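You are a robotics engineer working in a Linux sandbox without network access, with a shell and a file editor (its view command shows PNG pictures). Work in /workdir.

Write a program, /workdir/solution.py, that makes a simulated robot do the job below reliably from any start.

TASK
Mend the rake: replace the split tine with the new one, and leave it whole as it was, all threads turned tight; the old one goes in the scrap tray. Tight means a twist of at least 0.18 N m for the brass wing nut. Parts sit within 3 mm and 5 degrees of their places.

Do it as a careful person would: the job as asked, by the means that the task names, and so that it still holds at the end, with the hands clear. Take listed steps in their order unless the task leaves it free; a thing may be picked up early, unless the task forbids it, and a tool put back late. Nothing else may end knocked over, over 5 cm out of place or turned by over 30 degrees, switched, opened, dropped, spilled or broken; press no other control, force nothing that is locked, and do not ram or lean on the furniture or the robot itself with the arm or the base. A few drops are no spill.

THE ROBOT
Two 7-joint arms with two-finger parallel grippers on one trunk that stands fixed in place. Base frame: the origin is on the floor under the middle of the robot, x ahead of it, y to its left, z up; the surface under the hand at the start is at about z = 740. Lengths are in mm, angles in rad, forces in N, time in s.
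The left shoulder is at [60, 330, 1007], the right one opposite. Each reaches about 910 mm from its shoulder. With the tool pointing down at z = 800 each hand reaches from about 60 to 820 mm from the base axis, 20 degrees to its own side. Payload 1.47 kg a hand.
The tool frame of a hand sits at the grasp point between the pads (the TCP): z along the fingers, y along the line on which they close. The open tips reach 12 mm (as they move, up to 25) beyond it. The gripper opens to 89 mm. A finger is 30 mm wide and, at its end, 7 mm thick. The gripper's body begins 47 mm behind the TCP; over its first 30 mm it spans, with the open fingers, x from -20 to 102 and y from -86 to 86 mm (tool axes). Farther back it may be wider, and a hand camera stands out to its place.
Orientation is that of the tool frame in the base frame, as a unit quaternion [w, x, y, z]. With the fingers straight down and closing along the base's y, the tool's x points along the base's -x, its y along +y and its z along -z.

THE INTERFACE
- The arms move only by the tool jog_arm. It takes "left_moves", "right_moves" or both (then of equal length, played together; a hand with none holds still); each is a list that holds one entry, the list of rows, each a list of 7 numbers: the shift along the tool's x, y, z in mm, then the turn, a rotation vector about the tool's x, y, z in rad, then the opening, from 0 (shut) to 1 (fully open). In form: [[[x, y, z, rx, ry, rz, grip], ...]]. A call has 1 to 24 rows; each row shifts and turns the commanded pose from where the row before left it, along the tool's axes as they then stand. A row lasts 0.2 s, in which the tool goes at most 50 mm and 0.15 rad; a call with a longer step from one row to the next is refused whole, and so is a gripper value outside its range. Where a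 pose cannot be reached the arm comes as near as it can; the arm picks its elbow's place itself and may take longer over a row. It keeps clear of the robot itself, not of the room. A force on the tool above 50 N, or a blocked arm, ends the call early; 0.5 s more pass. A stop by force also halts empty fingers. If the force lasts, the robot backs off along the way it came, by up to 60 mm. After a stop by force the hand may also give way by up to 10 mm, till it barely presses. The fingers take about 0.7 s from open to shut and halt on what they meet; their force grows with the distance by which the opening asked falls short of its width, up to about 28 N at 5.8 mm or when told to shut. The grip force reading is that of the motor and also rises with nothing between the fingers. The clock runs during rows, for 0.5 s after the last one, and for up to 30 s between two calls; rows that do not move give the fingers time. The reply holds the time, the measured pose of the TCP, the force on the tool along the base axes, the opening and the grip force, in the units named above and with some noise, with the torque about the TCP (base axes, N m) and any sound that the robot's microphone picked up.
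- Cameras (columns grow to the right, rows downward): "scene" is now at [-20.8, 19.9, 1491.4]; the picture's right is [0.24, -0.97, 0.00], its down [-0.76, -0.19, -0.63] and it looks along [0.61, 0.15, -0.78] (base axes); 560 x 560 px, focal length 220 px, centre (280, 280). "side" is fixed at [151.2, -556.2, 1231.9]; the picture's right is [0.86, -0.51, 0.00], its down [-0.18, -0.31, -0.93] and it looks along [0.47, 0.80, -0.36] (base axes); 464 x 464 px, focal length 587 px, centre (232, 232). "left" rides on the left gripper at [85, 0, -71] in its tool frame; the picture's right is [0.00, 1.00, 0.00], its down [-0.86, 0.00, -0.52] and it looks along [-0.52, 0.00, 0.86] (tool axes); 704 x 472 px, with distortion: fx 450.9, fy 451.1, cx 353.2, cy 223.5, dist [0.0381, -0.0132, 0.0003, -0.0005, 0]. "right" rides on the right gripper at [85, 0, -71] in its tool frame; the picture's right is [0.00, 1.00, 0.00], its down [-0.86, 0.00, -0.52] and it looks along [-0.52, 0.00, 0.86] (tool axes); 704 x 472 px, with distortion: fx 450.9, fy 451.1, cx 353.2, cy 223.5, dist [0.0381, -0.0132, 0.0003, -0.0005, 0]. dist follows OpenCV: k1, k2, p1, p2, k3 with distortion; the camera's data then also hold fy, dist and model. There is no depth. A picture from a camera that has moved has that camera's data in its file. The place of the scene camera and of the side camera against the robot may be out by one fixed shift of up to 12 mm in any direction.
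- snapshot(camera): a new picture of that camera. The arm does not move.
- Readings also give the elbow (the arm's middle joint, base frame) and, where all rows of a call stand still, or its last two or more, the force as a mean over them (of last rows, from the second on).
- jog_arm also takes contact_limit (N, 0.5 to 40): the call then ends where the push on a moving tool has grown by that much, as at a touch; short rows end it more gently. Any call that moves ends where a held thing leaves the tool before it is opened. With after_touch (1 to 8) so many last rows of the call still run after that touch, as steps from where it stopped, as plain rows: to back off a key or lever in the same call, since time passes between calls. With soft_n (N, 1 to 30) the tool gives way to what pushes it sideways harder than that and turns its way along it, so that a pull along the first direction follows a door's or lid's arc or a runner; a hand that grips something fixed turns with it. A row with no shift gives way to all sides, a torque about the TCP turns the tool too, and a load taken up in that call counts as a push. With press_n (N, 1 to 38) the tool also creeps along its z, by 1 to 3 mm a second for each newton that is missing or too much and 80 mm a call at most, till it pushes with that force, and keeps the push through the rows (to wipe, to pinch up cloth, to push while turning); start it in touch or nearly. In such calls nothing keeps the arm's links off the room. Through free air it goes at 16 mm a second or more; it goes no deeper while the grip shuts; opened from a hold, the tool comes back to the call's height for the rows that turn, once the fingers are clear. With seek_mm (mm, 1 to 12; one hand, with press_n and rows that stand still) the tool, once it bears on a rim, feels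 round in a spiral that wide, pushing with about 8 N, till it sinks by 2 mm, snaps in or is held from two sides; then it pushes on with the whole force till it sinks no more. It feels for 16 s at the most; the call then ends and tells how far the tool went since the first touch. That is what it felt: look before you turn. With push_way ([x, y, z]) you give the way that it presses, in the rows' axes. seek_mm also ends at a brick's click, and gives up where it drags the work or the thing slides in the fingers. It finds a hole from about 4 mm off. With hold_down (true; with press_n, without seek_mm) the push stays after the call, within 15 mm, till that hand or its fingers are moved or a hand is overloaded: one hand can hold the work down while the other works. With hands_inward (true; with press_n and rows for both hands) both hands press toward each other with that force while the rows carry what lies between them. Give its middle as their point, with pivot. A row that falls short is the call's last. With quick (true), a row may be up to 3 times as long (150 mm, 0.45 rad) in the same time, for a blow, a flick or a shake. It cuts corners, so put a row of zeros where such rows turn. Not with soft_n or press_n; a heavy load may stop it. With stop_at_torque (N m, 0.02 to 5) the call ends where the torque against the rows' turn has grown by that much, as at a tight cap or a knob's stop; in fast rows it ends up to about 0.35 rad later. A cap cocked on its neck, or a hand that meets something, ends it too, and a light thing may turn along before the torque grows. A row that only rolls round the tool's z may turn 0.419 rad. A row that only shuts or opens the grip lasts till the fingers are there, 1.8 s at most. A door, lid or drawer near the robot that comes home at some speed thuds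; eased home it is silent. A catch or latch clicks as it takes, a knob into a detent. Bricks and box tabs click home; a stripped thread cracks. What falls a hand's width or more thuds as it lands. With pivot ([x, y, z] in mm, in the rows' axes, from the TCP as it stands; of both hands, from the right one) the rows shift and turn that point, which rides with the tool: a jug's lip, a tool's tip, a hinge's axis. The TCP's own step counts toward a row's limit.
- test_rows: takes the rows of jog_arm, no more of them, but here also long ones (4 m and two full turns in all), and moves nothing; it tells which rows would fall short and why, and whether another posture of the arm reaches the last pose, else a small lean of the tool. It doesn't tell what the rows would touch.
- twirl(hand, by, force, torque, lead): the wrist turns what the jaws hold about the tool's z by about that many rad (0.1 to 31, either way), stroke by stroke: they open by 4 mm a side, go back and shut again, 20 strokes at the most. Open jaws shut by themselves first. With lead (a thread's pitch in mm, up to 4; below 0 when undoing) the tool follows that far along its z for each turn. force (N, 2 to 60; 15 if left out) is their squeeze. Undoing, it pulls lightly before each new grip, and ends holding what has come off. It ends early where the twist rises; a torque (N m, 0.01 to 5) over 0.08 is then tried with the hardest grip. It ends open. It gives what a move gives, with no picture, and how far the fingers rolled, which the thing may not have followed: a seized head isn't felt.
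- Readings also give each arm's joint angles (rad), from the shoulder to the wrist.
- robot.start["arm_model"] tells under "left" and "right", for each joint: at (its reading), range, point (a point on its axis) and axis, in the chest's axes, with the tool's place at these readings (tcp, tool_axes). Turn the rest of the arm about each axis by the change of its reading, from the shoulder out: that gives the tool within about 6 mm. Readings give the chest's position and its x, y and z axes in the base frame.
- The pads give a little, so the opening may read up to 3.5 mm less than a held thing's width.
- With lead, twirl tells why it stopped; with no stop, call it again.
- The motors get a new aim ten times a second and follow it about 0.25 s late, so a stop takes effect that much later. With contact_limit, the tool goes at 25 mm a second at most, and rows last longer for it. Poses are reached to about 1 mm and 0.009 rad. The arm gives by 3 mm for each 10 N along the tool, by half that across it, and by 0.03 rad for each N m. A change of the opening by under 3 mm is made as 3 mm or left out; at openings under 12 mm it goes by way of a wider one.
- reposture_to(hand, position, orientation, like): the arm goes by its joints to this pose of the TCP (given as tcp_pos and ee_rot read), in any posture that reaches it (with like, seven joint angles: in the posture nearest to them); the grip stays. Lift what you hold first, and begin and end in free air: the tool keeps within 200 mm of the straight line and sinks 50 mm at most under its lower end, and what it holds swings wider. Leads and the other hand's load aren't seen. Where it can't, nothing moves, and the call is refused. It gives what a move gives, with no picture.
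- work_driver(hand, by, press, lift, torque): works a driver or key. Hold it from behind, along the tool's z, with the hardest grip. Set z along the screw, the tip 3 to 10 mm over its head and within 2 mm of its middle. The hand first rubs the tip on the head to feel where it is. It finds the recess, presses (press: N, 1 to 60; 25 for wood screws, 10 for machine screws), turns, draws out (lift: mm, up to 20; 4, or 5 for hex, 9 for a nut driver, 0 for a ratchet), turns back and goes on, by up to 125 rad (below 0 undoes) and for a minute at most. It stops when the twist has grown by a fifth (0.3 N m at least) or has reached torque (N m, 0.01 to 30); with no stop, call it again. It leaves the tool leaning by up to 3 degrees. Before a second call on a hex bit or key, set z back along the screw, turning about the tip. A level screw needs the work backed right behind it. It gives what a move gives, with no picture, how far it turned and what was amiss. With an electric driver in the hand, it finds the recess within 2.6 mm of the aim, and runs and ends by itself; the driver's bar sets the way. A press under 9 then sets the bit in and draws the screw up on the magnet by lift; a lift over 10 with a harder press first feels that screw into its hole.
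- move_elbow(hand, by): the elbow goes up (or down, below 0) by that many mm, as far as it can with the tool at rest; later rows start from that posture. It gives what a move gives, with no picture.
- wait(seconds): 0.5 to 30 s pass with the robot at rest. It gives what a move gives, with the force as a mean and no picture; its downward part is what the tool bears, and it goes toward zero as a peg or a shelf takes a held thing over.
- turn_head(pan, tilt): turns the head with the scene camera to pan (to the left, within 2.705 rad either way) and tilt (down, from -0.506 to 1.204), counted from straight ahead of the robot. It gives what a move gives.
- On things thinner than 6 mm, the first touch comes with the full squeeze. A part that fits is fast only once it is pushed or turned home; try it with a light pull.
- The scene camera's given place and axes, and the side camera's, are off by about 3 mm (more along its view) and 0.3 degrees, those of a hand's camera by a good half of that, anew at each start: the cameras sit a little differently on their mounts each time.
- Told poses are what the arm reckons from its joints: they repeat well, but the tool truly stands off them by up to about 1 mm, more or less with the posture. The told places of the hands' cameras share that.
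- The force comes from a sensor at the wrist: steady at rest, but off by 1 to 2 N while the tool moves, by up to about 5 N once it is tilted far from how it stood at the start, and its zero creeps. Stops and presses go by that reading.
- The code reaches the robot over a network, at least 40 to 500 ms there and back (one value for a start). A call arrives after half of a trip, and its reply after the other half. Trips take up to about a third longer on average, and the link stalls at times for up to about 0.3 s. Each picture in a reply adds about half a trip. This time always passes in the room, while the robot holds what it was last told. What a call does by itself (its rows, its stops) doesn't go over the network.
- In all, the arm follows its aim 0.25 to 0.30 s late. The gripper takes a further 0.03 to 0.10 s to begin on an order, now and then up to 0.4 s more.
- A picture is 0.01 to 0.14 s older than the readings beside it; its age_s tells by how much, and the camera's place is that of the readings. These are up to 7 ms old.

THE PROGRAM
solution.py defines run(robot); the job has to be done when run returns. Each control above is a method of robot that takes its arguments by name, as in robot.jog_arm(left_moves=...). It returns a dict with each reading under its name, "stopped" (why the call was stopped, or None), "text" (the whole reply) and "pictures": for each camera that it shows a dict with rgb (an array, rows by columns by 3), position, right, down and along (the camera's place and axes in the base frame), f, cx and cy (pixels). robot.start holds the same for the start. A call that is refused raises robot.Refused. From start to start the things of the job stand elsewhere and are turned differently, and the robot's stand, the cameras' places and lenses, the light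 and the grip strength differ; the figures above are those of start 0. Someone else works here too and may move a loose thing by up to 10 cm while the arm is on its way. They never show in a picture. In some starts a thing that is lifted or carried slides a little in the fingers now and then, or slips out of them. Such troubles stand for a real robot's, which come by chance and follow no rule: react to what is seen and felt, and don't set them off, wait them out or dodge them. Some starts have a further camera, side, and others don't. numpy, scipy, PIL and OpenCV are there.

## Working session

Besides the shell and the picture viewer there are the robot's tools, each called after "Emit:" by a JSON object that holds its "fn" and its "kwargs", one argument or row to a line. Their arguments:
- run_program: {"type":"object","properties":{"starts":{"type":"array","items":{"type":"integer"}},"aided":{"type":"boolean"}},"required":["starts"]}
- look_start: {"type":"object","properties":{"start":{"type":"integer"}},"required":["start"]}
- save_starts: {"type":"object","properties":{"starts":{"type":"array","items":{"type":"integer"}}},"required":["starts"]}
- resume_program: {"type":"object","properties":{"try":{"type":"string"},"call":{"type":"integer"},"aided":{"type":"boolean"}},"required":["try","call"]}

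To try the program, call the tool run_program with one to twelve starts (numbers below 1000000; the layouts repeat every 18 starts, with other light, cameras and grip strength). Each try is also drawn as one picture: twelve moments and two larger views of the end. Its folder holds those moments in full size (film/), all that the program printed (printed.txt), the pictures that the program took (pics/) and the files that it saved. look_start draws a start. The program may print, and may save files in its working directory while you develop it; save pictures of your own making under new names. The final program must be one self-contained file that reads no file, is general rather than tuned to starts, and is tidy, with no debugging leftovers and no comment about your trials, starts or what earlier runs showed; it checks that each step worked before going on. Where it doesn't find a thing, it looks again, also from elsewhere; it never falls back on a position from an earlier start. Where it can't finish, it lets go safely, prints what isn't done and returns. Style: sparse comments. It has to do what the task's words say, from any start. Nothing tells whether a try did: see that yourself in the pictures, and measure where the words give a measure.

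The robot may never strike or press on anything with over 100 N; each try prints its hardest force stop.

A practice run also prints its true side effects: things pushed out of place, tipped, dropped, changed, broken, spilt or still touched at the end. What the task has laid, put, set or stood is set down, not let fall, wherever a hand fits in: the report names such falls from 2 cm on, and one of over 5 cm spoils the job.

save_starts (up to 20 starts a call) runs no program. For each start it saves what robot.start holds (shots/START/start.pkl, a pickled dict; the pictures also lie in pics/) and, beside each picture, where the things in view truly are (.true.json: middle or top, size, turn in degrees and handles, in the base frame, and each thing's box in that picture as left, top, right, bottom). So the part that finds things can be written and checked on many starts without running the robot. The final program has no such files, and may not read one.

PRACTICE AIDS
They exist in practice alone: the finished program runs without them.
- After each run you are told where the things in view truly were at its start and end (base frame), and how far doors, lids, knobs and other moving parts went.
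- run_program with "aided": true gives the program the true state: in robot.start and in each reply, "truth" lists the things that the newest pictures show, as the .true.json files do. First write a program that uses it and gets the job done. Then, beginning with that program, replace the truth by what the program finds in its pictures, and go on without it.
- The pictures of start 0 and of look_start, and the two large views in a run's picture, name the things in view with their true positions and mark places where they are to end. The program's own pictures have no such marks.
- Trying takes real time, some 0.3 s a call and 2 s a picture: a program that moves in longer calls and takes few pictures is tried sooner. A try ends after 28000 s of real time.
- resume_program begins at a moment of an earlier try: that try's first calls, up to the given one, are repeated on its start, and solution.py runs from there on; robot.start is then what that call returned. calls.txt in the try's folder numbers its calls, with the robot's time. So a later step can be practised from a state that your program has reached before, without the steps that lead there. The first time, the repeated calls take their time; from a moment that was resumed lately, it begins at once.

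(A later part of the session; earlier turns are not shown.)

```bash
cd /workdir; head -c 29000 src/50_job.py
```

```text
# ---------------------------------------------------------------- the job

NUT_GRIP = 27.0      # height of the TCP over a nut's base
NUT_FREE = 6.0       # thread between a seated nut and a loose one, at 1 mm a turn
NUT_OPENING = 46.0
KEEPER_GRIP = np.array([55.0, 0.0, 14.0])
TINE_HEIGHT = STUD_TOP + 130
LOOK_HEIGHT = BENCH + 240
TIGHT = 0.45         # N m, well above the 0.18 asked for


def triangulate(sights, height=None):
    """Where rays meet: (place, error of the camera's mount); the error is found only if the height is known."""
    rows, sums = [], []
    for view, point in sights:
        across = np.eye(3) - np.outer(unit(point - view.eye), unit(point - view.eye))
        rows.append(across if height is None else np.c_[across[:, :2], -across @ view.axes.T])
        sums.append(across @ (view.eye - (height or 0) * UP))
    numbers = np.linalg.lstsq(np.vstack(rows), np.concatenate(sums), rcond=None)[0]
    return (numbers, LEVEL) if height is None else (at(numbers, height), numbers[2:])


def tine_grip(top, yaw, pitch, behind):
    """Tool pose for a standing tine: tilted so that one corner of the fingers passes the heads beside it."""
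    rotation = pitched(yaw, -pitch)
    return top + behind * heading(yaw) - 13 * UP - rotation @ [-15, 0, 25], rotation


class Job:
    def __init__(self, robot):
        self.arms = Arms(robot)
        self.overview = [View(picture) for picture in robot.start['pictures'].values()]
        self.rake, self.yaw = upright(LEVEL), 0.0
        self.studs, self.thread, self.spots, self.last_seen = {}, {}, {}, {}
        self.tray = self.holder = self.socket = None
        self.on_stud, self.doubtful, self.tight = set(HANDS), set(), set()

    # ---- the surroundings

    def camera_to(self, side):
        """The yaw that puts a hand's camera toward the left (1) or right (-1) end of the rake."""
        return self.yaw + PI + side * PI / 2

    def set_rake(self, middle, yaw):
        self.yaw = near(yaw - PI / 2, 0, PI)
        self.rake = upright(at(middle, BENCH), self.yaw)

    def on_rake(self, along, height):
        return at(placed(along * Y, self.rake), height)

    def rake_boxes(self):
        sizes = [((-42, -174, 0), (42, 174, 8)), ((-32, -164, 0), (32, 164, 103)), ((-18, -145, 0), (18, 145, 122)),
                 ((-12, -130, 0), (12, 130, 156)), ((0, -22, 0), (250, 22, 146))]
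        return [(self.rake, np.array(low, float), np.array(high, float)) for low, high in sizes]

    def obstacles(self, tray=True):
        boxes = self.rake_boxes()
        if self.holder is not None:
            boxes.append((upright(at(self.holder, BENCH), self.yaw), np.array([-26, -40, 0]), np.array([26, 40, 52])))
        if tray and self.tray:
            boxes.append((upright(*self.tray), np.array([*-TRAY / 2, -25]), np.array([*TRAY / 2, 0])))
        return boxes

    def best_way(self, hand, options, width, boxes):
        """The cheapest of (cost, poses) that the arm reaches and the hand has room for, or None."""
        points, best = hand_points(width), (np.inf, None)
        for cost, poses in sorted(options, key=lambda option: option[0]):
            if cost >= best[0]:
                break
            yaw = yaw_and_lean(poses[0][1])[0]
            swivel = abs(near(yaw - middle_yaw(hand, poses[0][0]), 0))
            if swivel > 2.6 or max(stretch(hand, pose) for pose in [raised(poses[0], 45), *poses]) > MOST_STRETCH:
                continue
            room = min(gap(placed(points, pose), boxes) for pose in poses)
            cost += 2 * max(20 - room, 0) + 30 * max(swivel - 2, 0)
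            if room > 2 and cost < best[0]:
                best = cost, poses
        return best[1]

    def look_down(self, hand, point, yaw, height, ahead=0.0):
        """A picture with the point so far toward the camera's side of the TCP."""
        self.arms.travel({hand: within_reach(hand, (at(point, height) + ahead * heading(yaw), attitude(yaw)))},
                         TINE_HEIGHT if self.arms.held[hand] else SAFE_HEIGHT)
        return self.arms.look(hand)

    def search(self, name, hand, around, spot):
        """Looks from two sides where a thing should be, then over the whole bench."""
        places = [(hand, around, side * SIDE[hand]) for side in (1, -1)]
        grid = [placed(np.array([x, y, 0]), self.rake) for x in (-110, -290, 120) for y in (-330, -110, 110, 330)]
        for point in sorted(grid, key=lambda point: norm((point - around)[:2])):
            looker = HANDS[int(point[1] < 0)]
            places += [(looker, point, side * SIDE[looker]) for side in (1, -1)]
        for looker, point, side in places:
            height = TINE_HEIGHT if self.arms.held[looker] else LOOK_HEIGHT
            found = spot(self.look_down(looker, point, self.camera_to(side), height, -35))
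            if found is not None:
                return found
        raise Trouble(f'the {name} is nowhere to be seen')

    def wider_looks(self):
        """The pictures so far, then more of them with the arms out of the way."""
        yield
        arms = self.arms
        for x, y, pan in ((380, 400, 0.0), (480, 150, 0.4), (300, 200, -0.4)):
            arms.travel({hand: (np.array([x, y * SIDE[hand], 1090.0]), attitude(rad(180 + 135 * SIDE[hand])))
                         for hand in HANDS})
            arms.state.update(arms.robot.turn_head(pan=pan, tilt=0.85))
            self.overview += [arms.look(camera) for camera in ('scene', *HANDS)]
            yield

    def find_rake(self):
        for _ in self.wider_looks():
            strips = [blob for view in self.overview for blob in view.blobs(view.red, KEEPER_TOP - 3, 40)
                      if 170 < blob.length < 290 and blob.width < 60 and 300 < blob.middle[0] < 850]
            if strips:
                strip = min(strips, key=lambda blob: abs(blob.length - KEEPER[0]) + blob.width)
                self.set_rake(strip.middle, strip.yaw)
                if self.find_nuts():
                    return
        raise Trouble('the rake is nowhere to be seen')

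    def find_nuts(self):
        arms, nuts = self.arms, {}
        guesses = {hand: self.on_rake(STUD_SPAN * SIDE[hand], KEEPER_TOP) for hand in HANDS}
        for side in (1, -1):
            for hand in HANDS:
                arms.jaws(hand, 70)
            arms.travel({hand: within_reach(hand, (guesses[hand] + 115 * UP, attitude(self.camera_to(side))))
                         for hand in HANDS})
            for hand in set(HANDS) - set(nuts):
                view = arms.look(hand)
                blobs = [blob for blob in view.blobs(view.brass, KEEPER_TOP + 10, 150) if 14 < blob.length < 60]
                for blob in sorted(blobs, key=lambda blob: norm((blob.middle - guesses[hand])[:2]))[:3]:
                    seen = see_nut(view, at(blob.middle, KEEPER_TOP), 14)
                    if seen and norm(seen[0] - guesses[hand]) < 90:
                        nuts[hand] = seen[0]
                        break
            if len(nuts) == 2 and abs(norm(nuts['left'] - nuts['right']) - 2 * STUD_SPAN) < 12:
                self.set_studs(nuts)
                return True
        return False

    def set_studs(self, places):
        self.studs.update({hand: at(point, STUD_TOP) for hand, point in places.items()})
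        self.set_rake(np.mean(list(self.studs.values()), 0), bearing(self.studs['left'] - self.studs['right']))

    def choose_spots(self):
        """Bare bench in front of the rake for the keeper and the two nuts."""
        wishes = {'keeper': (np.array([-165, 0, 0]), (45, 150))}
        wishes.update({hand: (np.array([-150, 215 * SIDE[hand], 0]), (45, 45)) for hand in HANDS})
        shifts = sorted((np.array([x, y, 0]) for x in range(-120, 41, 10) for y in range(-100, 101, 10)), key=norm)
        for _ in self.wider_looks():
            benches = [cv2.morphologyEx(view.bench.astype(np.float32), cv2.MORPH_CLOSE, np.ones((5, 5)))
                       for view in self.overview]
            taken = self.obstacles()
            for name, (wish, (across, along)) in wishes.items():
                patch = np.mgrid[-across:across + 1:10, -along:along + 1:10, :1].reshape(3, -1).T
                for shift in shifts:
                    pose = compose(self.rake, upright(wish + shift))
                    points = placed(patch, pose)
                    pixels = [view.project(points) for view in self.overview]
                    bare = np.any([view.inside(seen) & (view.sample(bench, seen) > 0.5)
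                                   for view, bench, seen in zip(self.overview, benches, pixels)], 0)
                    if bare.all() and gap(points, taken) > 10:
                        self.spots[name] = self.last_seen[name] = pose[0]
                        taken.append((pose, patch.min(0), patch.max(0)))
                        break
            if len(self.spots) == len(wishes):
                return
        raise Trouble('there is no room to lay the parts down')

    def set_down(self, hand, pose, opening):
        """Lowers what the hand holds until the bench takes it, at about this tool pose, and lets go."""
        arms = self.arms
        arms.travel({hand: raised(pose, 40)})
        arms.go(hand, raised(pose, 20))
        arms.feel(hand, raised(pose, -8), step=3)
        arms.open(hand, opening)
        arms.rise(hand, 40, 20)

    # ---- nuts on their studs

    def sight_nuts(self, hands, stations):
        """Looks at the nuts on the studs from each (side, shift): rays to their hubs, and the yaw of their wings."""
        arms, sights, wings = self.arms, {hand: [] for hand in hands}, {}
        for side, ahead in stations:
            yaw = self.camera_to(side)
            for hand in hands:
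                arms.jaws(hand, NUT_OPENING)
            arms.travel({hand: (at(self.studs[hand], SAFE_HEIGHT) + ahead * heading(yaw), attitude(yaw))
                         for hand in hands})
            for hand in hands:
                view = arms.look(hand)
                seen = see_nut(view, at(self.studs[hand], KEEPER_TOP + 2), 10)
                if seen is None:
                    raise Again(f'the {hand} nut is not to be seen on its stud')
                sights[hand].append((view, seen[0] + HUB_HEIGHT * UP))
                wings[hand] = seen[1]
        return sights, wings

    def calibrate(self):
        """Seen from both sides and steeply, a seated nut gives away how each camera sits on its hand."""
        sights, _ = self.sight_nuts(HANDS, [(1, 50), (1, 0), (-1, 0)])
        for hand in HANDS:
            place, error = triangulate(sights[hand], KEEPER_TOP + HUB_HEIGHT)
            if norm(error) > 9:
                raise Again('the pictures of a nut disagree')
            self.arms.mount_error[hand] = self.arms.mount_error[hand] + error
            self.set_studs({hand: place})

    def measure_nuts(self, hands, last_side):
        sights, wings = self.sight_nuts(hands, [(-last_side, 0), (last_side, 0)])
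        bases = {hand: triangulate(sights[hand])[0] - HUB_HEIGHT * UP for hand in hands}
        self.set_studs(bases)
        self.thread.update({hand: max(base[2] - KEEPER_TOP, 0) for hand, base in bases.items()})
        return {hand: (bases[hand], wings[hand]) for hand in hands}

    def straddle_nuts(self, nuts, way):
        """Sets the open fingers beside the hubs, with room to turn that way (1 undoes)."""
        goals = {hand: (at(base, max(base[2], KEEPER_TOP) + NUT_GRIP), attitude(near(wings, PI - 0.35 * way, PI)))
                 for hand, (base, wings) in nuts.items()}
        self.arms.travel({hand: raised(goal, 25) for hand, goal in goals.items()})
        self.arms.run_through({hand: [goal] for hand, goal in goals.items()}, 10)

    def regrip(self, hand, way):
        arms = self.arms
        return arms.jaws(hand, NUT_OPENING) + arms.roll(hand, -way * PI) + arms.still(hand)

    def stroke(self, hands, way, **options):
        """Turns the nuts to the end of the wrist's stroke, after a new grip where it is there already."""
        arms, rows, end = self.arms, {}, self.camera_to(way)
        for hand in hands:
            rows[hand], angle = [], end - arms.yaw(hand)
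            if way * angle < 0.1:
                rows[hand] += self.regrip(hand, way)
                angle += way * PI
            self.thread[hand] += angle / (2 * PI)
            rows[hand] += arms.jaws(hand, 0) + [arms.row(hand, -angle / (2 * PI) * UP)] + arms.roll(hand, angle)
            rows[hand] += arms.still(hand)
        through = arms.play(rows, **options)
        if through and not all(13.5 < arms.width(hand) < 24 for hand in hands):
            raise Again('a nut is not between the fingers')
        return through

    def remove_nuts(self):
        arms = self.arms
        self.on_stud = {hand for hand in self.on_stud if self.still_on_stud(hand)}
        hands = sorted(self.on_stud)
        if not hands:
            return
        self.straddle_nuts(self.measure_nuts(hands, -1), 1)
        self.stroke(hands, 1)
        while turning := [hand for hand in hands if self.thread[hand] < NUT_FREE + 0.45]:
            if not self.stroke(turning, 1):
                raise Again('a nut would not turn')
        arms.play({hand: arms.jaws(hand, NUT_OPENING) for hand in hands})
        for hand in hands:
            self.lift_off(hand)
            self.set_down(hand, (self.spots[hand] + NUT_GRIP * UP, attitude(self.camera_to(1))), NUT_OPENING)
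            self.on_stud.remove(hand)
            self.doubtful.remove(hand)

    def lift_off(self, hand):
        """A nut that still holds takes the light rake along, which shows as its weight."""
        arms = self.arms
        unloaded, lowest = arms.weigh(hand), arms.pose(hand)
        arms.grip(hand, 13.5, 24)
        self.doubtful.add(hand)
        for height in (4, 12):
            arms.go(hand, raised(lowest, height), step=3)
            if arms.weigh(hand) > unloaded + 1.2:
                arms.feel(hand, lowest, limit=8)
                arms.open(hand, NUT_OPENING)
                raise Again(f'the {hand} nut still holds')

    def still_on_stud(self, hand):
        if hand not in self.doubtful:
            return True
        self.doubtful.remove(hand)
        self.arms.jaws(hand, NUT_OPENING)
        view = self.look_down(hand, self.studs[hand], self.camera_to(SIDE[hand]), SAFE_HEIGHT, 25)
        return see_nut(view, at(self.studs[hand], KEEPER_TOP + NUT_FREE), 8) is not None

    def loose_nut(self, view, around):
        blobs = [blob for blob in view.blobs(view.brass & ~view.covered(self.rake_boxes()), BENCH + 10, 60)
                 if 14 < blob.length < 55 and blob.width > 9 and local(blob.middle, self.rake)[0] < 200]
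        for blob in sorted(blobs, key=lambda blob: norm((blob.middle - around)[:2])):
            seen = see_nut(view, at(blob.middle, BENCH), 14)
            if seen:
                return seen
        return None

    def fetch_nut(self, hand):
        """Picks up a loose nut by its hub; returns its pose in the hand."""
        arms, around = self.arms, self.last_seen[hand]
        arms.jaws(hand, NUT_OPENING)
        base, wings = self.search('nut', hand, around, lambda view: self.loose_nut(view, around))
        self.last_seen[hand] = base
        for _ in range(2):
            options = [(abs(pitch), [(base + 2 * UP + 15 * abs(np.sin(rad(pitch))) * UP
                                      - 25 * pitched(yaw, rad(pitch))[:, 2], pitched(yaw, rad(pitch)))])
                       for yaw in (wings, wings + PI) for pitch in (0, 10, -10, 20, -20)]
            way = self.best_way(hand, options, 34, self.obstacles())
            if way is None:
                raise Trouble('there is no room for the hand around a nut')
            arms.jaws(hand, 34)
            arms.travel({hand: (way[0][0] + 40 * UP - 25 * way[0][1][:, 0] * [1, 1, 0], way[0][1])})
            seen = see_nut(arms.look(hand), base, 8)
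            if seen is None:
                raise Again('the nut is no longer where it was')
            moved = norm(seen[0] - base) + 10 * abs(near(seen[1] - wings, 0, PI))
            goal = way[0][0] + seen[0] - base, way[0][1]
            base, wings = seen
            if moved < 4:
                break
        arms.reach_for(hand, goal)
        arms.grip(hand, 13.5, 19)
        tool = arms.pose(hand)
        return compose(inverse(tool), upright(base, near(wings, arms.yaw(hand), PI)))

    def seat_nut(self, hand):
        """Fetches a nut and sets it on the hand's stud."""
        arms, yaw = self.arms, self.camera_to(1)
        grasp = self.fetch_nut(hand)
        self.doubtful.add(hand)

        def tool_at(point):
            rotation = pitched(yaw, np.arctan2(grasp[1][0, 2], -grasp[1][2, 2]))
            return point - rotation @ grasp[0], rotation

        for _ in range(4):
            arms.travel({hand: tool_at(self.studs[hand] + 10 * UP + 25 * heading(yaw))})
            view = arms.look(hand)
            seen, found = fit_held(view, nut_outline, arms.pose(hand), grasp, rad([0, -12, 12, -24, 24]))
            if found > 0.4:
                rotation = seen[1] if norm(rotvec(seen[1] @ grasp[1].T)) > rad(4) else grasp[1]
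                grasp = placed(HUB_HEIGHT * UP, seen) - HUB_HEIGHT * rotation[:, 2], rotation
            stud = see_stud(view, self.studs[hand], STUD_TOP - KEEPER_TOP)
            goal = tool_at(self.studs[hand] if stud is None else (stud + self.studs[hand]) / 2)
            arms.go(hand, raised(goal, 10), raised(goal, 4), step=15)
            if arms.feel(hand, raised(goal, -12)) and self.sink_nut(hand, grasp):
                break
            arms.rise(hand, 16, 6)
        else:
            raise Trouble(f'the {hand} nut will not go onto its stud')
        arms.open(hand, NUT_OPENING)
        arms.rise(hand, 28, 14)
        self.doubtful.remove(hand)
        self.on_stud.add(hand)

    def sink_nut(self, hand, grasp):
        """Feels a nut that rests on the stud's tip down to the thread."""
        arms = self.arms
        if placed(grasp[0], arms.pose(hand))[2] < KEEPER_TOP + NUT_FREE + 1.2:
            return True
        arms.play({hand: arms.still(hand, 2)}, press_n=5, seek_mm=4, push_way=(-arms.pose(hand)[1][2]).tolist())
        return 'sank' in arms.state['text'] or placed(grasp[0], arms.pose(hand))[2] < KEEPER_TOP + NUT_FREE + 2

    def tighten(self, hand):
        """Turns a nut on in short steps and reads the twist after each."""
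        arms, twist = self.arms, 0.0
        while twist < TIGHT:
            rows = []
            if arms.yaw(hand) < self.camera_to(-1) + 0.1 - 0.5 * (twist > 0.15):
                rows = self.regrip(hand, -1)
            if arms.opening[hand]:
                rows += arms.jaws(hand, 0)
            angle = rad(np.clip(85 * (TIGHT + 0.06 - twist), 5, 30))
            self.thread[hand] -= angle / (2 * PI)
            arms.play({hand: rows + arms.roll(hand, -angle, 0.18)})
            twist = arms.twist(hand)
            if self.thread[hand] < -2 or not 13.5 < arms.width(hand) < 28:
                raise Again(f'the {hand} nut does not draw tight')
        print(f'The {hand} nut is tight at {twist:.2f} N m.')
        arms.open(hand, NUT_OPENING)
        above = at(self.studs[hand], SAFE_HEIGHT)
        arms.go(hand, (above, arms.pose(hand)[1]), (above, attitude(self.camera_to(SIDE[hand]))))

    def screw_nuts(self):
        self.on_stud = {hand for hand in self.on_stud | self.doubtful & set(HANDS) if self.still_on_stud(hand)}
        for hand in sorted(set(HANDS) - self.on_stud):
            self.seat_nut(hand)
        hands = sorted(set(HANDS) - self.tight)
        if hands:
            self.doubtful.update(hands)
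            self.straddle_nuts(self.measure_nuts(hands, 1), -1)
            while turning := [hand for hand in hands if self.thread[hand] > 0.95]:
                if not self.stroke(turning, -1, stop_at_torque=0.4):
                    break
        for hand in hands:
            self.tighten(hand)
            self.tight.add(hand)
            self.doubtful.remove(hand)
        self.measure_nuts(HANDS, 1)
        if max(self.thread.values()) > 2.5:
            raise Trouble('a nut is tight but does not sit on the keeper')

    # ---- the keeper

    def keeper_hand(self):
        return HANDS[int(self.rake[0][1] < 0)]

    def take_keeper(self, hand, middle, yaw, boxes):
        """Grips the level keeper off its middle, so that the camera sees one hole; returns its pose in the hand."""
        arms = self.arms
        for _ in range(3):
            options = []
            for way in (yaw, yaw + PI):
                for roll in (0, 8, -8, 16, -16):
                    rotation = pitched(way + PI, 0, rad(roll))
                    tips = middle + KEEPER_GRIP[0] * heading(way) + (20 * abs(np.sin(rad(roll))) - 11) * UP
                    outward = abs(near(way + PI - self.camera_to(SIDE[hand]), 0))
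                    options.append((abs(roll) + 3 * outward, [(tips - 25 * rotation[:, 2], rotation)]))
            way = self.best_way(hand, options, 36, boxes)
            if way is None:
                raise Trouble('there is no room for the hand around the keeper')
            arms.jaws(hand, 36)
            arms.travel({hand: raised(way[0], 45)})
            seen = see_keeper(arms.look(hand), middle, yaw)
            if seen is None:
                raise Again('the keeper is no longer where it was')
            goal = compose(upright(*seen), compose(inverse(upright(middle, yaw)), way[0]))
            moved = norm(goal[0] - way[0][0])
            middle, yaw = seen
            if moved < 5:
                break
        arms.reach_for(hand, goal)
        arms.grip(hand, 19.5, 24)
        inside = local(middle, arms.pose(hand))
        return inside * [1, 0, 1], np.diag([1.0, -1.0, -1.0])

    def loose_keeper(self, view):
        for blob in view.blobs(view.red & ~view.covered(self.rake_boxes()), BENCH + 8, 300):
            if blob.length > 110 and blob.width < 50 and local(blob.middle, self.rake)[0] < 200:
                unseen = max(KEEPER[0] - blob.length, 0) / 2
                seen = see_keeper(view, at(blob.middle, BENCH + KEEPER[2]), blob.yaw, unseen + 12)
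                if seen:
                    return seen
        return None

    def keeper_on_rake(self, hand):
        """Place and yaw of the keeper if it lies seated over this hand's stud."""
        self.arms.jaws(hand, 36)
        view = self.look_down(hand, self.studs[hand], self.camera_to(SIDE[hand]), SAFE_HEIGHT, 45)
        seen = see_keeper(view, self.on_rake(0, KEEPER_TOP), self.yaw + PI / 2)
        return seen if seen and norm(seen[0] - self.on_rake(0, KEEPER_TOP)) < 7 else None

    def remove_keeper(self):
        arms, hand = self.arms, self.keeper_hand()
        seen = self.keeper_on_rake(hand)
        if seen is None:
            self.search('keeper', hand, self.spots['keeper'], self.loose_keeper)
            return
        grasp = self.take_keeper(hand, *seen, self.rake_boxes()[:2])
        arms.rise(hand, 30, 4)
        target = upright(self.spots['keeper'] + KEEPER[2] * UP, self.camera_to(SIDE[hand]) + PI)
        self.set_down(hand, compose(target, inverse(grasp)), 36)
        if see_keeper(arms.look(hand), target[0], self.yaw + PI / 2) is None:
            raise Again('the keeper does not lie where it was put')

    def align_keeper(self, hand, grasp):
        """Brings both holes over their studs, each end judged by the nearer camera; returns the pose in the hand."""
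        arms, watcher = self.arms, other(hand)
        yaw, height = self.camera_to(SIDE[hand]) + PI, STUD_TOP + KEEPER[2] + 12
        aside = upright(self.on_rake(0, height) - 25 * self.rake[1][:, 0], yaw)
        arms.travel({hand: compose(aside, inverse(grasp))})
        arms.jaws(watcher, FULL_OPENING)
        arms.travel({watcher: (at(self.studs[watcher], height + 40), attitude(self.camera_to(SIDE[watcher]))),
                     hand: arms.pose(hand)}, height + 50)
        gripped = grasp
        for step in range(4):
            views, tool = {side: arms.look(side) for side in HANDS}, arms.pose(hand)
            if step == 0:
                studs = {side: see_stud(views[side], self.studs[side], STUD_TOP - BEAM_TOP, 4) for side in HANDS}
                self.set_studs({side: stud for side, stud in studs.items() if stud is not None})
                self.set_studs({side: self.on_rake(STUD_SPAN * SIDE[side], STUD_TOP) for side in HANDS})
            seen, found = fit_held(views[hand], lambda eye: keeper_outline(eye, 0), tool, gripped,
                                   rad([0, -3, 3, -6, 6, -10, 10]), 8)
            if found > 0.45:
                grasp = seen
            far, found = fit_held(views[watcher], lambda eye: keeper_outline(eye, 50), tool,
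                                  compose(grasp, upright(LEVEL, PI)), reach=5)
            holes = [placed(way * STUD_SPAN * X, compose(tool, grasp)) for way in (1, -1)]
            misses = [self.studs[hand] - holes[0], self.studs[watcher] - holes[1]]
            if found > 0.45:
                misses[1] = self.studs[watcher] - placed(STUD_SPAN * X, compose(tool, far))
            if max(norm(misses[0][:2]), abs(misses[1] @ self.rake[1][:, 0])) < 0.6 and abs(holes[0][2] - holes[1][2]) < 5:
                break
            yaw = bearing(self.studs[hand] - holes[1] - misses[1])
            goal = compose(upright(at(self.studs[hand], height - 5) - STUD_SPAN * heading(yaw), yaw), inverse(grasp))
            arms.go(hand, goal, step=10)
        return grasp

    def refit_keeper(self):
        arms, hand = self.arms, self.keeper_hand()
        if 'keeper' not in self.doubtful or not self.keeper_on_rake(hand):
            arms.jaws(hand, 60)
            seen = self.search('keeper', hand, self.last_seen['keeper'], self.loose_keeper)
            self.last_seen['keeper'] = seen[0]
            grasp = self.take_keeper(hand, *seen, self.obstacles())
            self.doubtful.add('keeper')
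            for _ in range(4):
                grasp = self.align_keeper(hand, grasp)
                for limit in (4, 9):
                    high = placed(grasp[0], arms.pose(hand))[2] - KEEPER_TOP
                    arms.feel(hand, raised(arms.pose(hand), -high - 3), limit=limit)
                    high = placed(grasp[0], arms.pose(hand))[2] - KEEPER_TOP
                    if not 3 < high < 20:
                        break
                if high < 6:
                    break
                arms.rise(hand, 36 - high, 6)
            else:
                raise Trouble('the keeper will not go onto the studs')
            arms.open(hand, 36)
            arms.rise(hand, 40, 15)
        if not self.keeper_on_rake(hand):
            raise Again('the keeper does not sit on the rake')

    # ---- the tines

    def head_places(self):
        return [self.on_rake(TINE_PITCH * (index - TINES // 2), HEAD_TOP) for index in range(TINES)]

    def find_split_tine(self):
        """The one grey head in the row of pale ones."""
        hand = 'left'
        self.arms.jaws(hand, FULL_OPENING)
        for side in (-1, 1):
            rotation = pitched(self.camera_to(side), rad(-30))
            self.arms.travel({hand: within_reach(hand, (self.on_rake(0, HEAD_TOP + 245) - rotation @ [85, 0, -71], rotation))})
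            view = self.arms.look(hand)
            pale = [view.share(view.yellow, ring(4, 0)[:, 0] + top) > 0.5 for top in self.head_places()]
            if pale.count(False) == 1:
                self.socket = TINE_PITCH * (pale.index(False) - TINES // 2)
                return
        raise Trouble('the split tine cannot be told from the sound ones')

    def find_tray(self, hand='left'):
        around = self.tray[0] if self.tray else self.on_rake(300, BENCH)
        self.tray = self.search('tray', hand, around, lambda view: spot_tray(view, view.covered(self.rake_boxes())))

    def draw_tine(self, hand, top, yaw, pitch, behind, depth, pale=True):
        """Pulls a standing tine straight up by its head; returns its pose in the hand, or None if it isn't there."""
        arms = self.arms
        arms.jaws(hand, 32)
        arms.travel({hand: raised(tine_grip(top, yaw, pitch, behind), 50)})
        top = see_head(arms.look(hand), top, 5, pale)
        if top is None:
            return None
        goal = tine_grip(top, yaw, pitch, behind)
        arms.reach_for(hand, goal, 20)
        arms.grip(hand, 14, 17.5)
        grasp = compose(inverse(arms.pose(hand)), upright(top, yaw))
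        arms.rise(hand, 12, 4)
        arms.rise(hand, depth + 8, 12)
        return grasp[0] * [1, 0, 1], grasp[1]

    def held_tine(self, hand, view, grasp):
        """The tine's pose in the hand, where it has moved since it was gripped."""
        seen, found = fit_held(view, tine_outline, self.arms.pose(hand), grasp, rad(np.arange(-32, 33, 4)), 3)
        tips = [placed(-TINE_LENGTH * UP, pose) for pose in (grasp, seen)]
        if found < 0.45 or norm(tips[0] - tips[1]) < 3:
       
```

```bash
cd /workdir; tail -c +28700 src/50_job.py; cat build.sh dev/wrap.py dev/resume.py dev/jt.py dev/ed.py dev/fl dev/lg
```

```text
e hand, where it has moved since it was gripped."""
        seen, found = fit_held(view, tine_outline, self.arms.pose(hand), grasp, rad(np.arange(-32, 33, 4)), 3)
        tips = [placed(-TINE_LENGTH * UP, pose) for pose in (grasp, seen)]
        if found < 0.45 or norm(tips[0] - tips[1]) < 3:
            return grasp
        return seen[0] * [1, 0, 1], turn(rotvec(seen[1] @ grasp[1].T) * Y) @ grasp[1]

    def tray_ways(self, grasp):
        """Ways to stand the tine's tip in the tray and lower its head, while it swings between the pads."""
        middle, tray_yaw = self.tray
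        hinge, length = placed(-5 * UP, grasp), TINE_LENGTH - 5
        swing = np.arctan2(grasp[1][0, 2], -grasp[1][2, 2])
        first = np.clip(rad(50) - swing, rad(-20), rad(22))
        for yaw in (tray_yaw, tray_yaw + PI):
            tip = at(middle, TRAY_FLOOR + 2) + 55 * heading(yaw)
            for roll in (0, 8, -8, 16, -16, 24, -24, 32, -32):
                for start, last in ((first, 0), (first, -15), (first - rad(15), -15)):
                    poses = []
                    for pitch, slope in np.linspace((start, swing + start), (rad(last), rad(84)), 4):
                        rotation = pitched(yaw, pitch, rad(roll))
                        poses.append((tip - length * pitched(yaw, slope, rad(roll))[:, 2] - rotation @ hinge, rotation))
                    yield abs(roll) + abs(last) / 2 + 40 * (first - start), poses

    def lay_in_tray(self, hand, grasp):
        arms = self.arms
        for _ in range(5):
            way = self.best_way(hand, self.tray_ways(grasp), 26, self.obstacles(tray=False))
            if way is None:
                raise Trouble('the tray is out of reach')
            view = self.look_down(hand, self.tray[0], yaw_and_lean(way[0][1])[0], BENCH + 220, -15)
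            before, self.tray = self.tray, spot_tray(view, view.covered(self.rake_boxes())) or self.tray
            grasp = self.held_tine(hand, view, grasp)
            if self.tray is before:
                self.find_tray(hand)
            elif norm(self.tray[0] - before[0]) < 15:
                break
        way = self.best_way(hand, self.tray_ways(grasp), 26, self.obstacles(tray=False)) or way
        arms.go(hand, within_reach(hand, raised(way[0], 100)), raised(way[0], 35), raised(way[0], 12))
        arms.feel(hand, *way, limit=7, step=4)
        arms.open(hand, 26)
        arms.rise(hand, 40, 15)
        view = self.look_down(hand, self.tray[0], arms.yaw(hand), BENCH + 200, -15)
        if not self.tine_in_tray(view):
            raise Again('the split tine is not in the tray')

    def tine_in_tray(self, view):
        self.tray = spot_tray(view, view.covered(self.rake_boxes())) or self.tray
        floor = (upright(at(self.tray[0], TRAY_FLOOR + 4), self.tray[1]), np.array([-62, -47, 0]), np.array([62, 47, 0]))
        inside = view.covered([floor])
        if not inside.any():
            return False
        shaded = inside & (view.light < 0.6 * np.median(view.light[inside]))
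        return any(blob.length > 50 and blob.width > 9 for blob in view.blobs(shaded, TRAY_FLOOR + 6, 100))

    def scrap_split_tine(self):
        hand = 'left'
        if self.tray is None:
            self.find_tray()
        grasp = self.draw_tine(hand, self.on_rake(self.socket, HEAD_TOP), self.camera_to(-1), rad(30), 6, 86, pale=False)
        if grasp is None:
            raise Trouble('the split tine is gone')
        self.lay_in_tray(hand, grasp)

    def spare_in_holder(self, view):
        for blob in view.blobs(view.yellow & ~view.covered(self.rake_boxes()[2:]), SPARE_TOP, 150):
            if 12 < blob.width < 24 and blob.length < 90 and local(blob.middle, self.rake)[0] < 150:
                outward = unit(at(blob.middle - view.eye, 0))
                end = blob.points[(blob.points @ outward).argmax()]
                top = see_head(view, end - HEAD_RADIUS * outward, 6)
                if top is not None and view.share(view.grey | view.dark, ring(15, -58)[:, 0] + top) > 0.6:
                    return top
        return None

    def find_spare(self):
        self.arms.jaws('right', 60)
        self.holder = self.search('new tine', 'right', self.on_rake(-250, BENCH), self.spare_in_holder)

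    def new_tine_seated(self, hand):
        top = self.on_rake(self.socket, HEAD_TOP)
        self.arms.jaws(hand, 32)
        self.arms.travel({hand: raised(tine_grip(top, self.camera_to(1), rad(20), 9), 60)})
        return see_head(self.arms.look(hand), top, 2.5) is not None

    def fit_new_tine(self):
        arms, hand, yaw = self.arms, 'right', self.camera_to(1)
        if 'tine' in self.doubtful and self.new_tine_seated(hand):
            return
        if self.holder is None:
            self.find_spare()
        grasp = self.draw_tine(hand, self.holder, yaw, rad(20), 9, 42)
        if grasp is None:
            raise Trouble('the new tine is gone')
        self.doubtful.add('tine')
        for _ in range(4):
            top = self.on_rake(self.socket, HEAD_TOP)
            arms.travel({hand: compose(upright(top + 122 * UP, yaw), inverse(grasp))}, TINE_HEIGHT)
            view = arms.look(hand)
            grasp = self.held_tine(hand, view, grasp)
            beside = self.on_rake(self.socket + TINE_PITCH, HEAD_TOP)
            seen = see_head(view, beside, 2.5)
            if seen is not None:
                top = top + 0.7 * (seen - beside)
            goal = compose(upright(top, yaw), inverse(grasp))
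            arms.go(hand, raised(goal, 115), raised(goal, 98), step=10)
            for limit in (4, 8):
                arms.feel(hand, raised(goal, -3), limit=limit, step=5)
                high = arms.pose(hand)[0][2] - goal[0][2]
                if not 3 < high < 78:
                    break
            if high < 18:
                break
            arms.rise(hand, 105 - high, 12)
        else:
            raise Trouble('the new tine will not go into its hole')
        arms.open(hand, 32)
        arms.rise(hand, 30, 10)
        if not self.new_tine_seated(hand):
            raise Again('the new tine does not sit in its hole')

    # ---- all of it

    def clear_hands(self):
        """Sets down whatever is held and brings the open hands up."""
        arms = self.arms
        for hand in HANDS:
            try:
                if arms.held[hand]:
                    arms.travel({hand: (at(self.spots[hand], TINE_HEIGHT), attitude(self.camera_to(1)))}, TINE_HEIGHT)
                    arms.feel(hand, raised(arms.pose(hand), BENCH + 20 - TINE_HEIGHT), step=5)
                if arms.opening[hand] == 0:
                    arms.open(hand, min(arms.width(hand) + 16, FULL_OPENING))
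                here = arms.pose(hand)
                arms.go(hand, within_reach(hand, (at(here[0], max(here[0][2], SAFE_HEIGHT)), here[1])), step=20)
            except Again as reason:
                print(f'While clearing the {hand} hand: {reason}.')

    def work(self):
        steps = [('find the rake', self.find_rake), ('check the cameras', self.calibrate),
                 ('find room for the parts', self.choose_spots), ('take the nuts off', self.remove_nuts),
                 ('take the keeper off', self.remove_keeper), ('find the split tine', self.find_split_tine),
                 ('put the split tine in the tray', self.scrap_split_tine), ('fit the new tine', self.fit_new_tine),
                 ('put the keeper back', self.refit_keeper), ('screw the nuts tight', self.screw_nuts)]
        while steps:
            try:
                self.attempt(steps[0][1])
            except (Trouble, self.arms.robot.Refused) as reason:
                print(f'Stopped: {reason}. Not done: {"; ".join(name for name, _ in steps)}.')
                break
            steps.pop(0)
        else:
            print('The rake is mended.')
        self.clear_hands()
        self.arms.travel({hand: self.arms.rest_pose(hand) for hand in HANDS})

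    def attempt(self, step):
        for _ in range(6):
            try:
                return step()
            except Again as reason:
                print(f'Trying again: {reason}.')
                self.clear_hands()
        raise Trouble('a step failed again and again')


def run(robot):
    Job(robot).work()
#!/bin/bash
# build.sh [dev [extra.py]]
cd /workdir; cat src/*.py > solution.py
if [ "$1" = dev ]; then cat dev/wrap.py $2 >> solution.py; fi
python3 -m py_compile solution.py && python3 -m pyflakes solution.py 2>/dev/null; wc -l solution.py


# ======== development wrapper (not part of the final program)
import pickle as _pickle, sys as _sys, time as _time, traceback as _tb, builtins as _bi
np.set_printoptions(precision=2, suppress=True, linewidth=250)
_LOG = open('log.txt', 'w')
def log(*a): _bi.print(*a, file=_LOG, flush=True)
def print(*a): _bi.print(*a); log('PRINT', *a)
def _where():
    f, names = _sys._getframe(2), []
    while f:
        if f.f_code.co_name not in ('play', 'run_through', 'attempt', '_attempt_logged', 'work', 'run', '_run', 'call', 'look', '<dictcomp>', '<module>', '_wrapped') and f.f_globals is globals(): names.append(f.f_code.co_name)
        f = f.f_back
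    return names[::-1]
class _Spy:
    def __init__(s, r): s.r = r; s.start = r.start; s.Refused = r.Refused; s.n = 0; s.last = dict(r.start)
    def __getattr__(s, name):
        def call(**kw):
            where = _where(); s.n += 1
            rep = getattr(s.r, name)(**kw)
            if name == 'snapshot':
                cam = kw['camera']; st = {k: v for k, v in s.last.items() if k not in ('pictures', 'arm_model')}
                if 'truth' in rep: st['truth'] = rep['truth']
                job = _JOB[0]
                _pickle.dump({'pic': rep['pictures'][cam], 'rep': st, 'err': job.arms.mount_error.get(cam, LEVEL), 'rake': job.rake, 'studs': dict(job.studs)}, open(f"{s.n:03d}_{'-'.join(where[-2:])}_{cam}.pkl", 'wb'))
                log(s.n, 'snap', cam, '.'.join(where)); return rep
            s.last.update(rep)
            for h in HANDS:
                if h + '_moves' in kw or kw.get('hand') == h:
                    q = s.last[h + '_ee_rot']; y, l = yaw_and_lean(Rotation.from_quat([*q[1:], q[0]]).as_matrix())
                    log(f"{s.n} {'.'.join(where[-3:])} t={rep.get('time')} {h[0]} p={s.last[h+'_tcp_pos']} y={np.degrees(y)%360:.1f} l={np.degrees(l[:2]).round(1)} F={s.last[h+'_contact_force']} T={s.last[h+'_torque'][2]} w={s.last[h+'_grip_width']}")
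            extra = [l for l in rep.get('text', '').split('\n') if l and not l.startswith(('time', 'left_', 'right_', 'chest', 'head', 'left joints', 'right joints'))]
            if extra: log('    >>', ' | '.join(extra))
            return rep
        return call
def _fmt(v):
    if isinstance(v, (tuple, list)):
        if len(v) == 2 and isinstance(v[1], np.ndarray) and v[1].shape == (3, 3): return f'<{v[0]} z={v[1][:, 2].round(3).tolist()} x={v[1][:, 0].round(3).tolist()}>'
        return '(' + ', '.join(map(_fmt, v)) + ')'
    if isinstance(v, dict): return '{' + ', '.join(f'{k}: {_fmt(x)}' for k, x in v.items()) + '}'
    return f'{v:.3f}' if isinstance(v, float) else str(v)
def _trace(owner, name):
    f = owner[name] if isinstance(owner, dict) else getattr(owner, name)
    def _wrapped(*a, **k):
        r = f(*a, **k); log('      ', name, '->', _fmt(r)); return r
    if isinstance(owner, dict): owner[name] = _wrapped
    else: setattr(owner, name, _wrapped)
for _n in ('see_nut', 'see_stud', 'see_head', 'see_keeper', 'spot_tray', 'fit_held', 'triangulate'): _trace(globals(), _n)
for _n in ('held_tine', 'tine_in_tray', 'new_tine_seated', 'take_keeper', 'draw_tine', 'fetch_nut', 'sink_nut'):
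    if hasattr(Job, _n): _trace(Job, _n)
_JOB = [None]
_SKIP = []
_attempt = Job.attempt
def _attempt_logged(job, step):
    if step.__name__ in _SKIP: return
    state = {k: v for k, v in job.__dict__.items() if k not in ('arms', 'overview')}
    arms = {k: getattr(job.arms, k) for k in ('opening', 'held', 'mount_error')}
    _pickle.dump((state, arms), open(f'state_{job.arms.robot.n:03d}_{step.__name__}.pk', 'wb'))
    log('STEP', step.__name__, 'after call', job.arms.robot.n, 't', job.arms.state['time'], 'studs', _fmt(job.studs), 'err', _fmt(job.arms.mount_error))
    return _attempt(job, step)
Job.attempt = _attempt_logged
def run(robot):
    spy = _Spy(robot); _JOB[0] = job = Job(spy)
    try: _main(job)
    except Exception:
        log(_tb.format_exc()); _bi.print(_tb.format_exc()[-900:])
    _bi.print('time', spy.last['time'], 'calls', spy.n)
def _main(job): job.work()
# resume.py rundir step [skip,steps] [extra.py]  -> builds solution.py resuming at the start of that step
import sys,glob,base64,subprocess
run,step=sys.argv[1:3]; skip=sys.argv[3].split(',') if len(sys.argv)>3 and sys.argv[3] else []
extra=open(sys.argv[4]).read() if len(sys.argv)>4 else ''
order='find_rake calibrate choose_spots remove_nuts remove_keeper find_split_tine scrap_split_tine fit_new_tine refit_keeper screw_nuts'.split()
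f=sorted(glob.glob(f'/workdir/runs/{run}/state_*_{step}.pk'))[0]; call=int(f.split('state_')[1][:3])
code=f'''
import base64 as _b64
_SKIP += {order[:order.index(step)]+skip}
_init = Job.__init__
def _resumed(job, robot):
    robot.start = dict(robot.start); robot.start.setdefault('pictures', {{}})
    _init(job, robot); robot.n = {call}
    state, arms = _pickle.loads(_b64.b64decode({base64.b64encode(open(f,'rb').read())!r}))
    job.__dict__.update(state); job.arms.__dict__.update(arms)
Job.__init__ = _resumed
'''+extra
open('/tmp/extra.py','w').write(code); subprocess.run(['/workdir/build.sh','dev','/tmp/extra.py']); print('resume at call',call)
import glob,pickle,sys,json,time
for f in sorted(glob.glob('/workdir/src/*.py')): exec(compile(open(f).read(),f,'exec'))
_s=open('/workdir/dev/vt.py').read().split('\n'); exec('\n'.join(_s[2:]))
class FakeRobot:
    class Refused(Exception): pass
    def __init__(s,start): s.start=start
def job_for(s):
    st=load(f'/workdir/shots/{s}/start.pkl'); j=Job(FakeRobot(st)); 
    return j
def true_things(s):
    out={}
    for f in sorted(glob.glob(f'/workdir/shots/{s}/pics/*.true.json')):
        d=json.load(open(f))
        for t in (d if isinstance(d,list) else d.get('things',d.get('truth'))): out.setdefault(t['name'],t)
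    return out
class F:
    def __init__(s,p): s.p='/workdir/src/'+p; s.s=open(s.p).read()
    def rep(s,a,b):
        assert s.s.count(a)==1,(a,s.s.count(a)); s.s=s.s.replace(a,b)
    def sub(s,a,b,new):
        i=s.s.index(a); j=s.s.index(b,i); s.s=s.s[:i]+new+s.s[j:]
    def save(s): open(s.p,'w').write(s.s)
#!/bin/bash
sed 's/  */ /g; s/\[ /[/g; s/ \]/]/g; s/, / /g; s/; the commanded.*//; s/_main\.//; s/screw_nuts\.//; s/ x=\[[^]]*\]//; s/ l=\[[^]]*\]//; s/the force on the tool changed by as much as was asked/touch/' | cut -c1-${1:-135}
#!/bin/bash
# lg dir from to [grep -v pattern]
awk -v a=$2 -v b=$3 '/^[0-9]+ /{n=$1} n>=a&&n<=b' /workdir/runs/$1/log.txt | grep -v ' snap ' | grep -vE "${4:-XXXX}" | sed 's/brass wing //; s/  */ /g; s/ j7=.*//; s/\[ /[/g; s/ \]/]/g; s/, / /g; s/; the commanded pose now.*//; s/the force on the tool changed by as much as was asked/touch/' | cut -c1-${W:-200}
```

```bash
cd /workdir; ls runs; ls runs/012_start327 | head -100; ls dev; cat runs/012_start327/printed.txt | tail -30; nproc; free -g
```

```text
002_start0
003_start0
004_start0
005_start1
005_start12
005_start16
005_start2
005_start5
005_start7
006_start0
006_start12
006_start2
006_start5
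008_start200
008_start206
008_start210
008_start213
009_start200
010_start200
011_start0
011_start5
012_start301
012_start305
012_start312
012_start319
012_start327
012_start334
012_start340
012_start347
002_find_rake-find_nuts_left.pkl
003_find_rake-find_nuts_right.pkl
005_calibrate-sight_nuts_left.pkl
006_calibrate-sight_nuts_right.pkl
008_calibrate-sight_nuts_left.pkl
009_calibrate-sight_nuts_right.pkl
011_calibrate-sight_nuts_left.pkl
012_calibrate-sight_nuts_right.pkl
014_measure_nuts-sight_nuts_left.pkl
015_measure_nuts-sight_nuts_right.pkl
017_measure_nuts-sight_nuts_left.pkl
018_measure_nuts-sight_nuts_right.pkl
058_keeper_on_rake-look_down_right.pkl
060_remove_keeper-take_keeper_right.pkl
070__main-remove_keeper_right.pkl
073__main-find_split_tine_left.pkl
075_search-look_down_left.pkl
077_scrap_split_tine-draw_tine_left.pkl
084_lay_in_tray-look_down_left.pkl
090_lay_in_tray-look_down_left.pkl
092_search-look_down_right.pkl
094_fit_new_tine-draw_tine_right.pkl
101__main-fit_new_tine_right.pkl
107_fit_new_tine-new_tine_seated_right.pkl
109_search-look_down_right.pkl
111_refit_keeper-take_keeper_right.pkl
117_refit_keeper-align_keeper_left.pkl
118_refit_keeper-align_keeper_right.pkl
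120_refit_keeper-align_keeper_left.pkl
121_refit_keeper-align_keeper_right.pkl
127_keeper_on_rake-look_down_right.pkl
129_search-look_down_left.pkl
131_seat_nut-fetch_nut_left.pkl
141_still_on_stud-look_down_left.pkl
143_search-look_down_left.pkl
145_search-look_down_left.pkl
147_search-look_down_left.pkl
149_seat_nut-fetch_nut_left.pkl
153_search-look_down_left.pkl
155_seat_nut-fetch_nut_left.pkl
159_search-look_down_left.pkl
161_seat_nut-fetch_nut_left.pkl
165_search-look_down_left.pkl
167_seat_nut-fetch_nut_left.pkl
171_search-look_down_left.pkl
173_seat_nut-fetch_nut_left.pkl
calls.txt
film
film.png
log.txt
pics
printed.txt
solution.py
state_000_find_rake.pk
state_003_calibrate.pk
state_012_choose_spots.pk
state_012_remove_nuts.pk
state_056_remove_keeper.pk
state_070_find_split_tine.pk
state_073_scrap_split_tine.pk
state_090_fit_new_tine.pk
state_107_refit_keeper.pk
state_127_screw_nuts.pk
a1.py
cam.py
crop.py
e1.py
e2.py
e3.py
e4.py
ed.py
fl
jt.py
lg
lib0.py
mont.py
motion.py
resume.py
t1.py
t2.py
t3.py
t4.py
t5.py
vt.py
wrap.py
Trying again: a part slipped out of the left hand.
Trying again: the nut is no longer where it was.
Trying again: the nut is no longer where it was.
Trying again: the nut is no longer where it was.
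Trying again: the nut is no longer where it was.
Trying again: the nut is no longer where it was.
Stopped: a step failed again and again. Not done: screw the nuts tight.
time 453.8 calls 178
2
               total        used        free      shared  buff/cache   available
Mem:               3           0           3           0           0           3
Swap:              0           0           0
```

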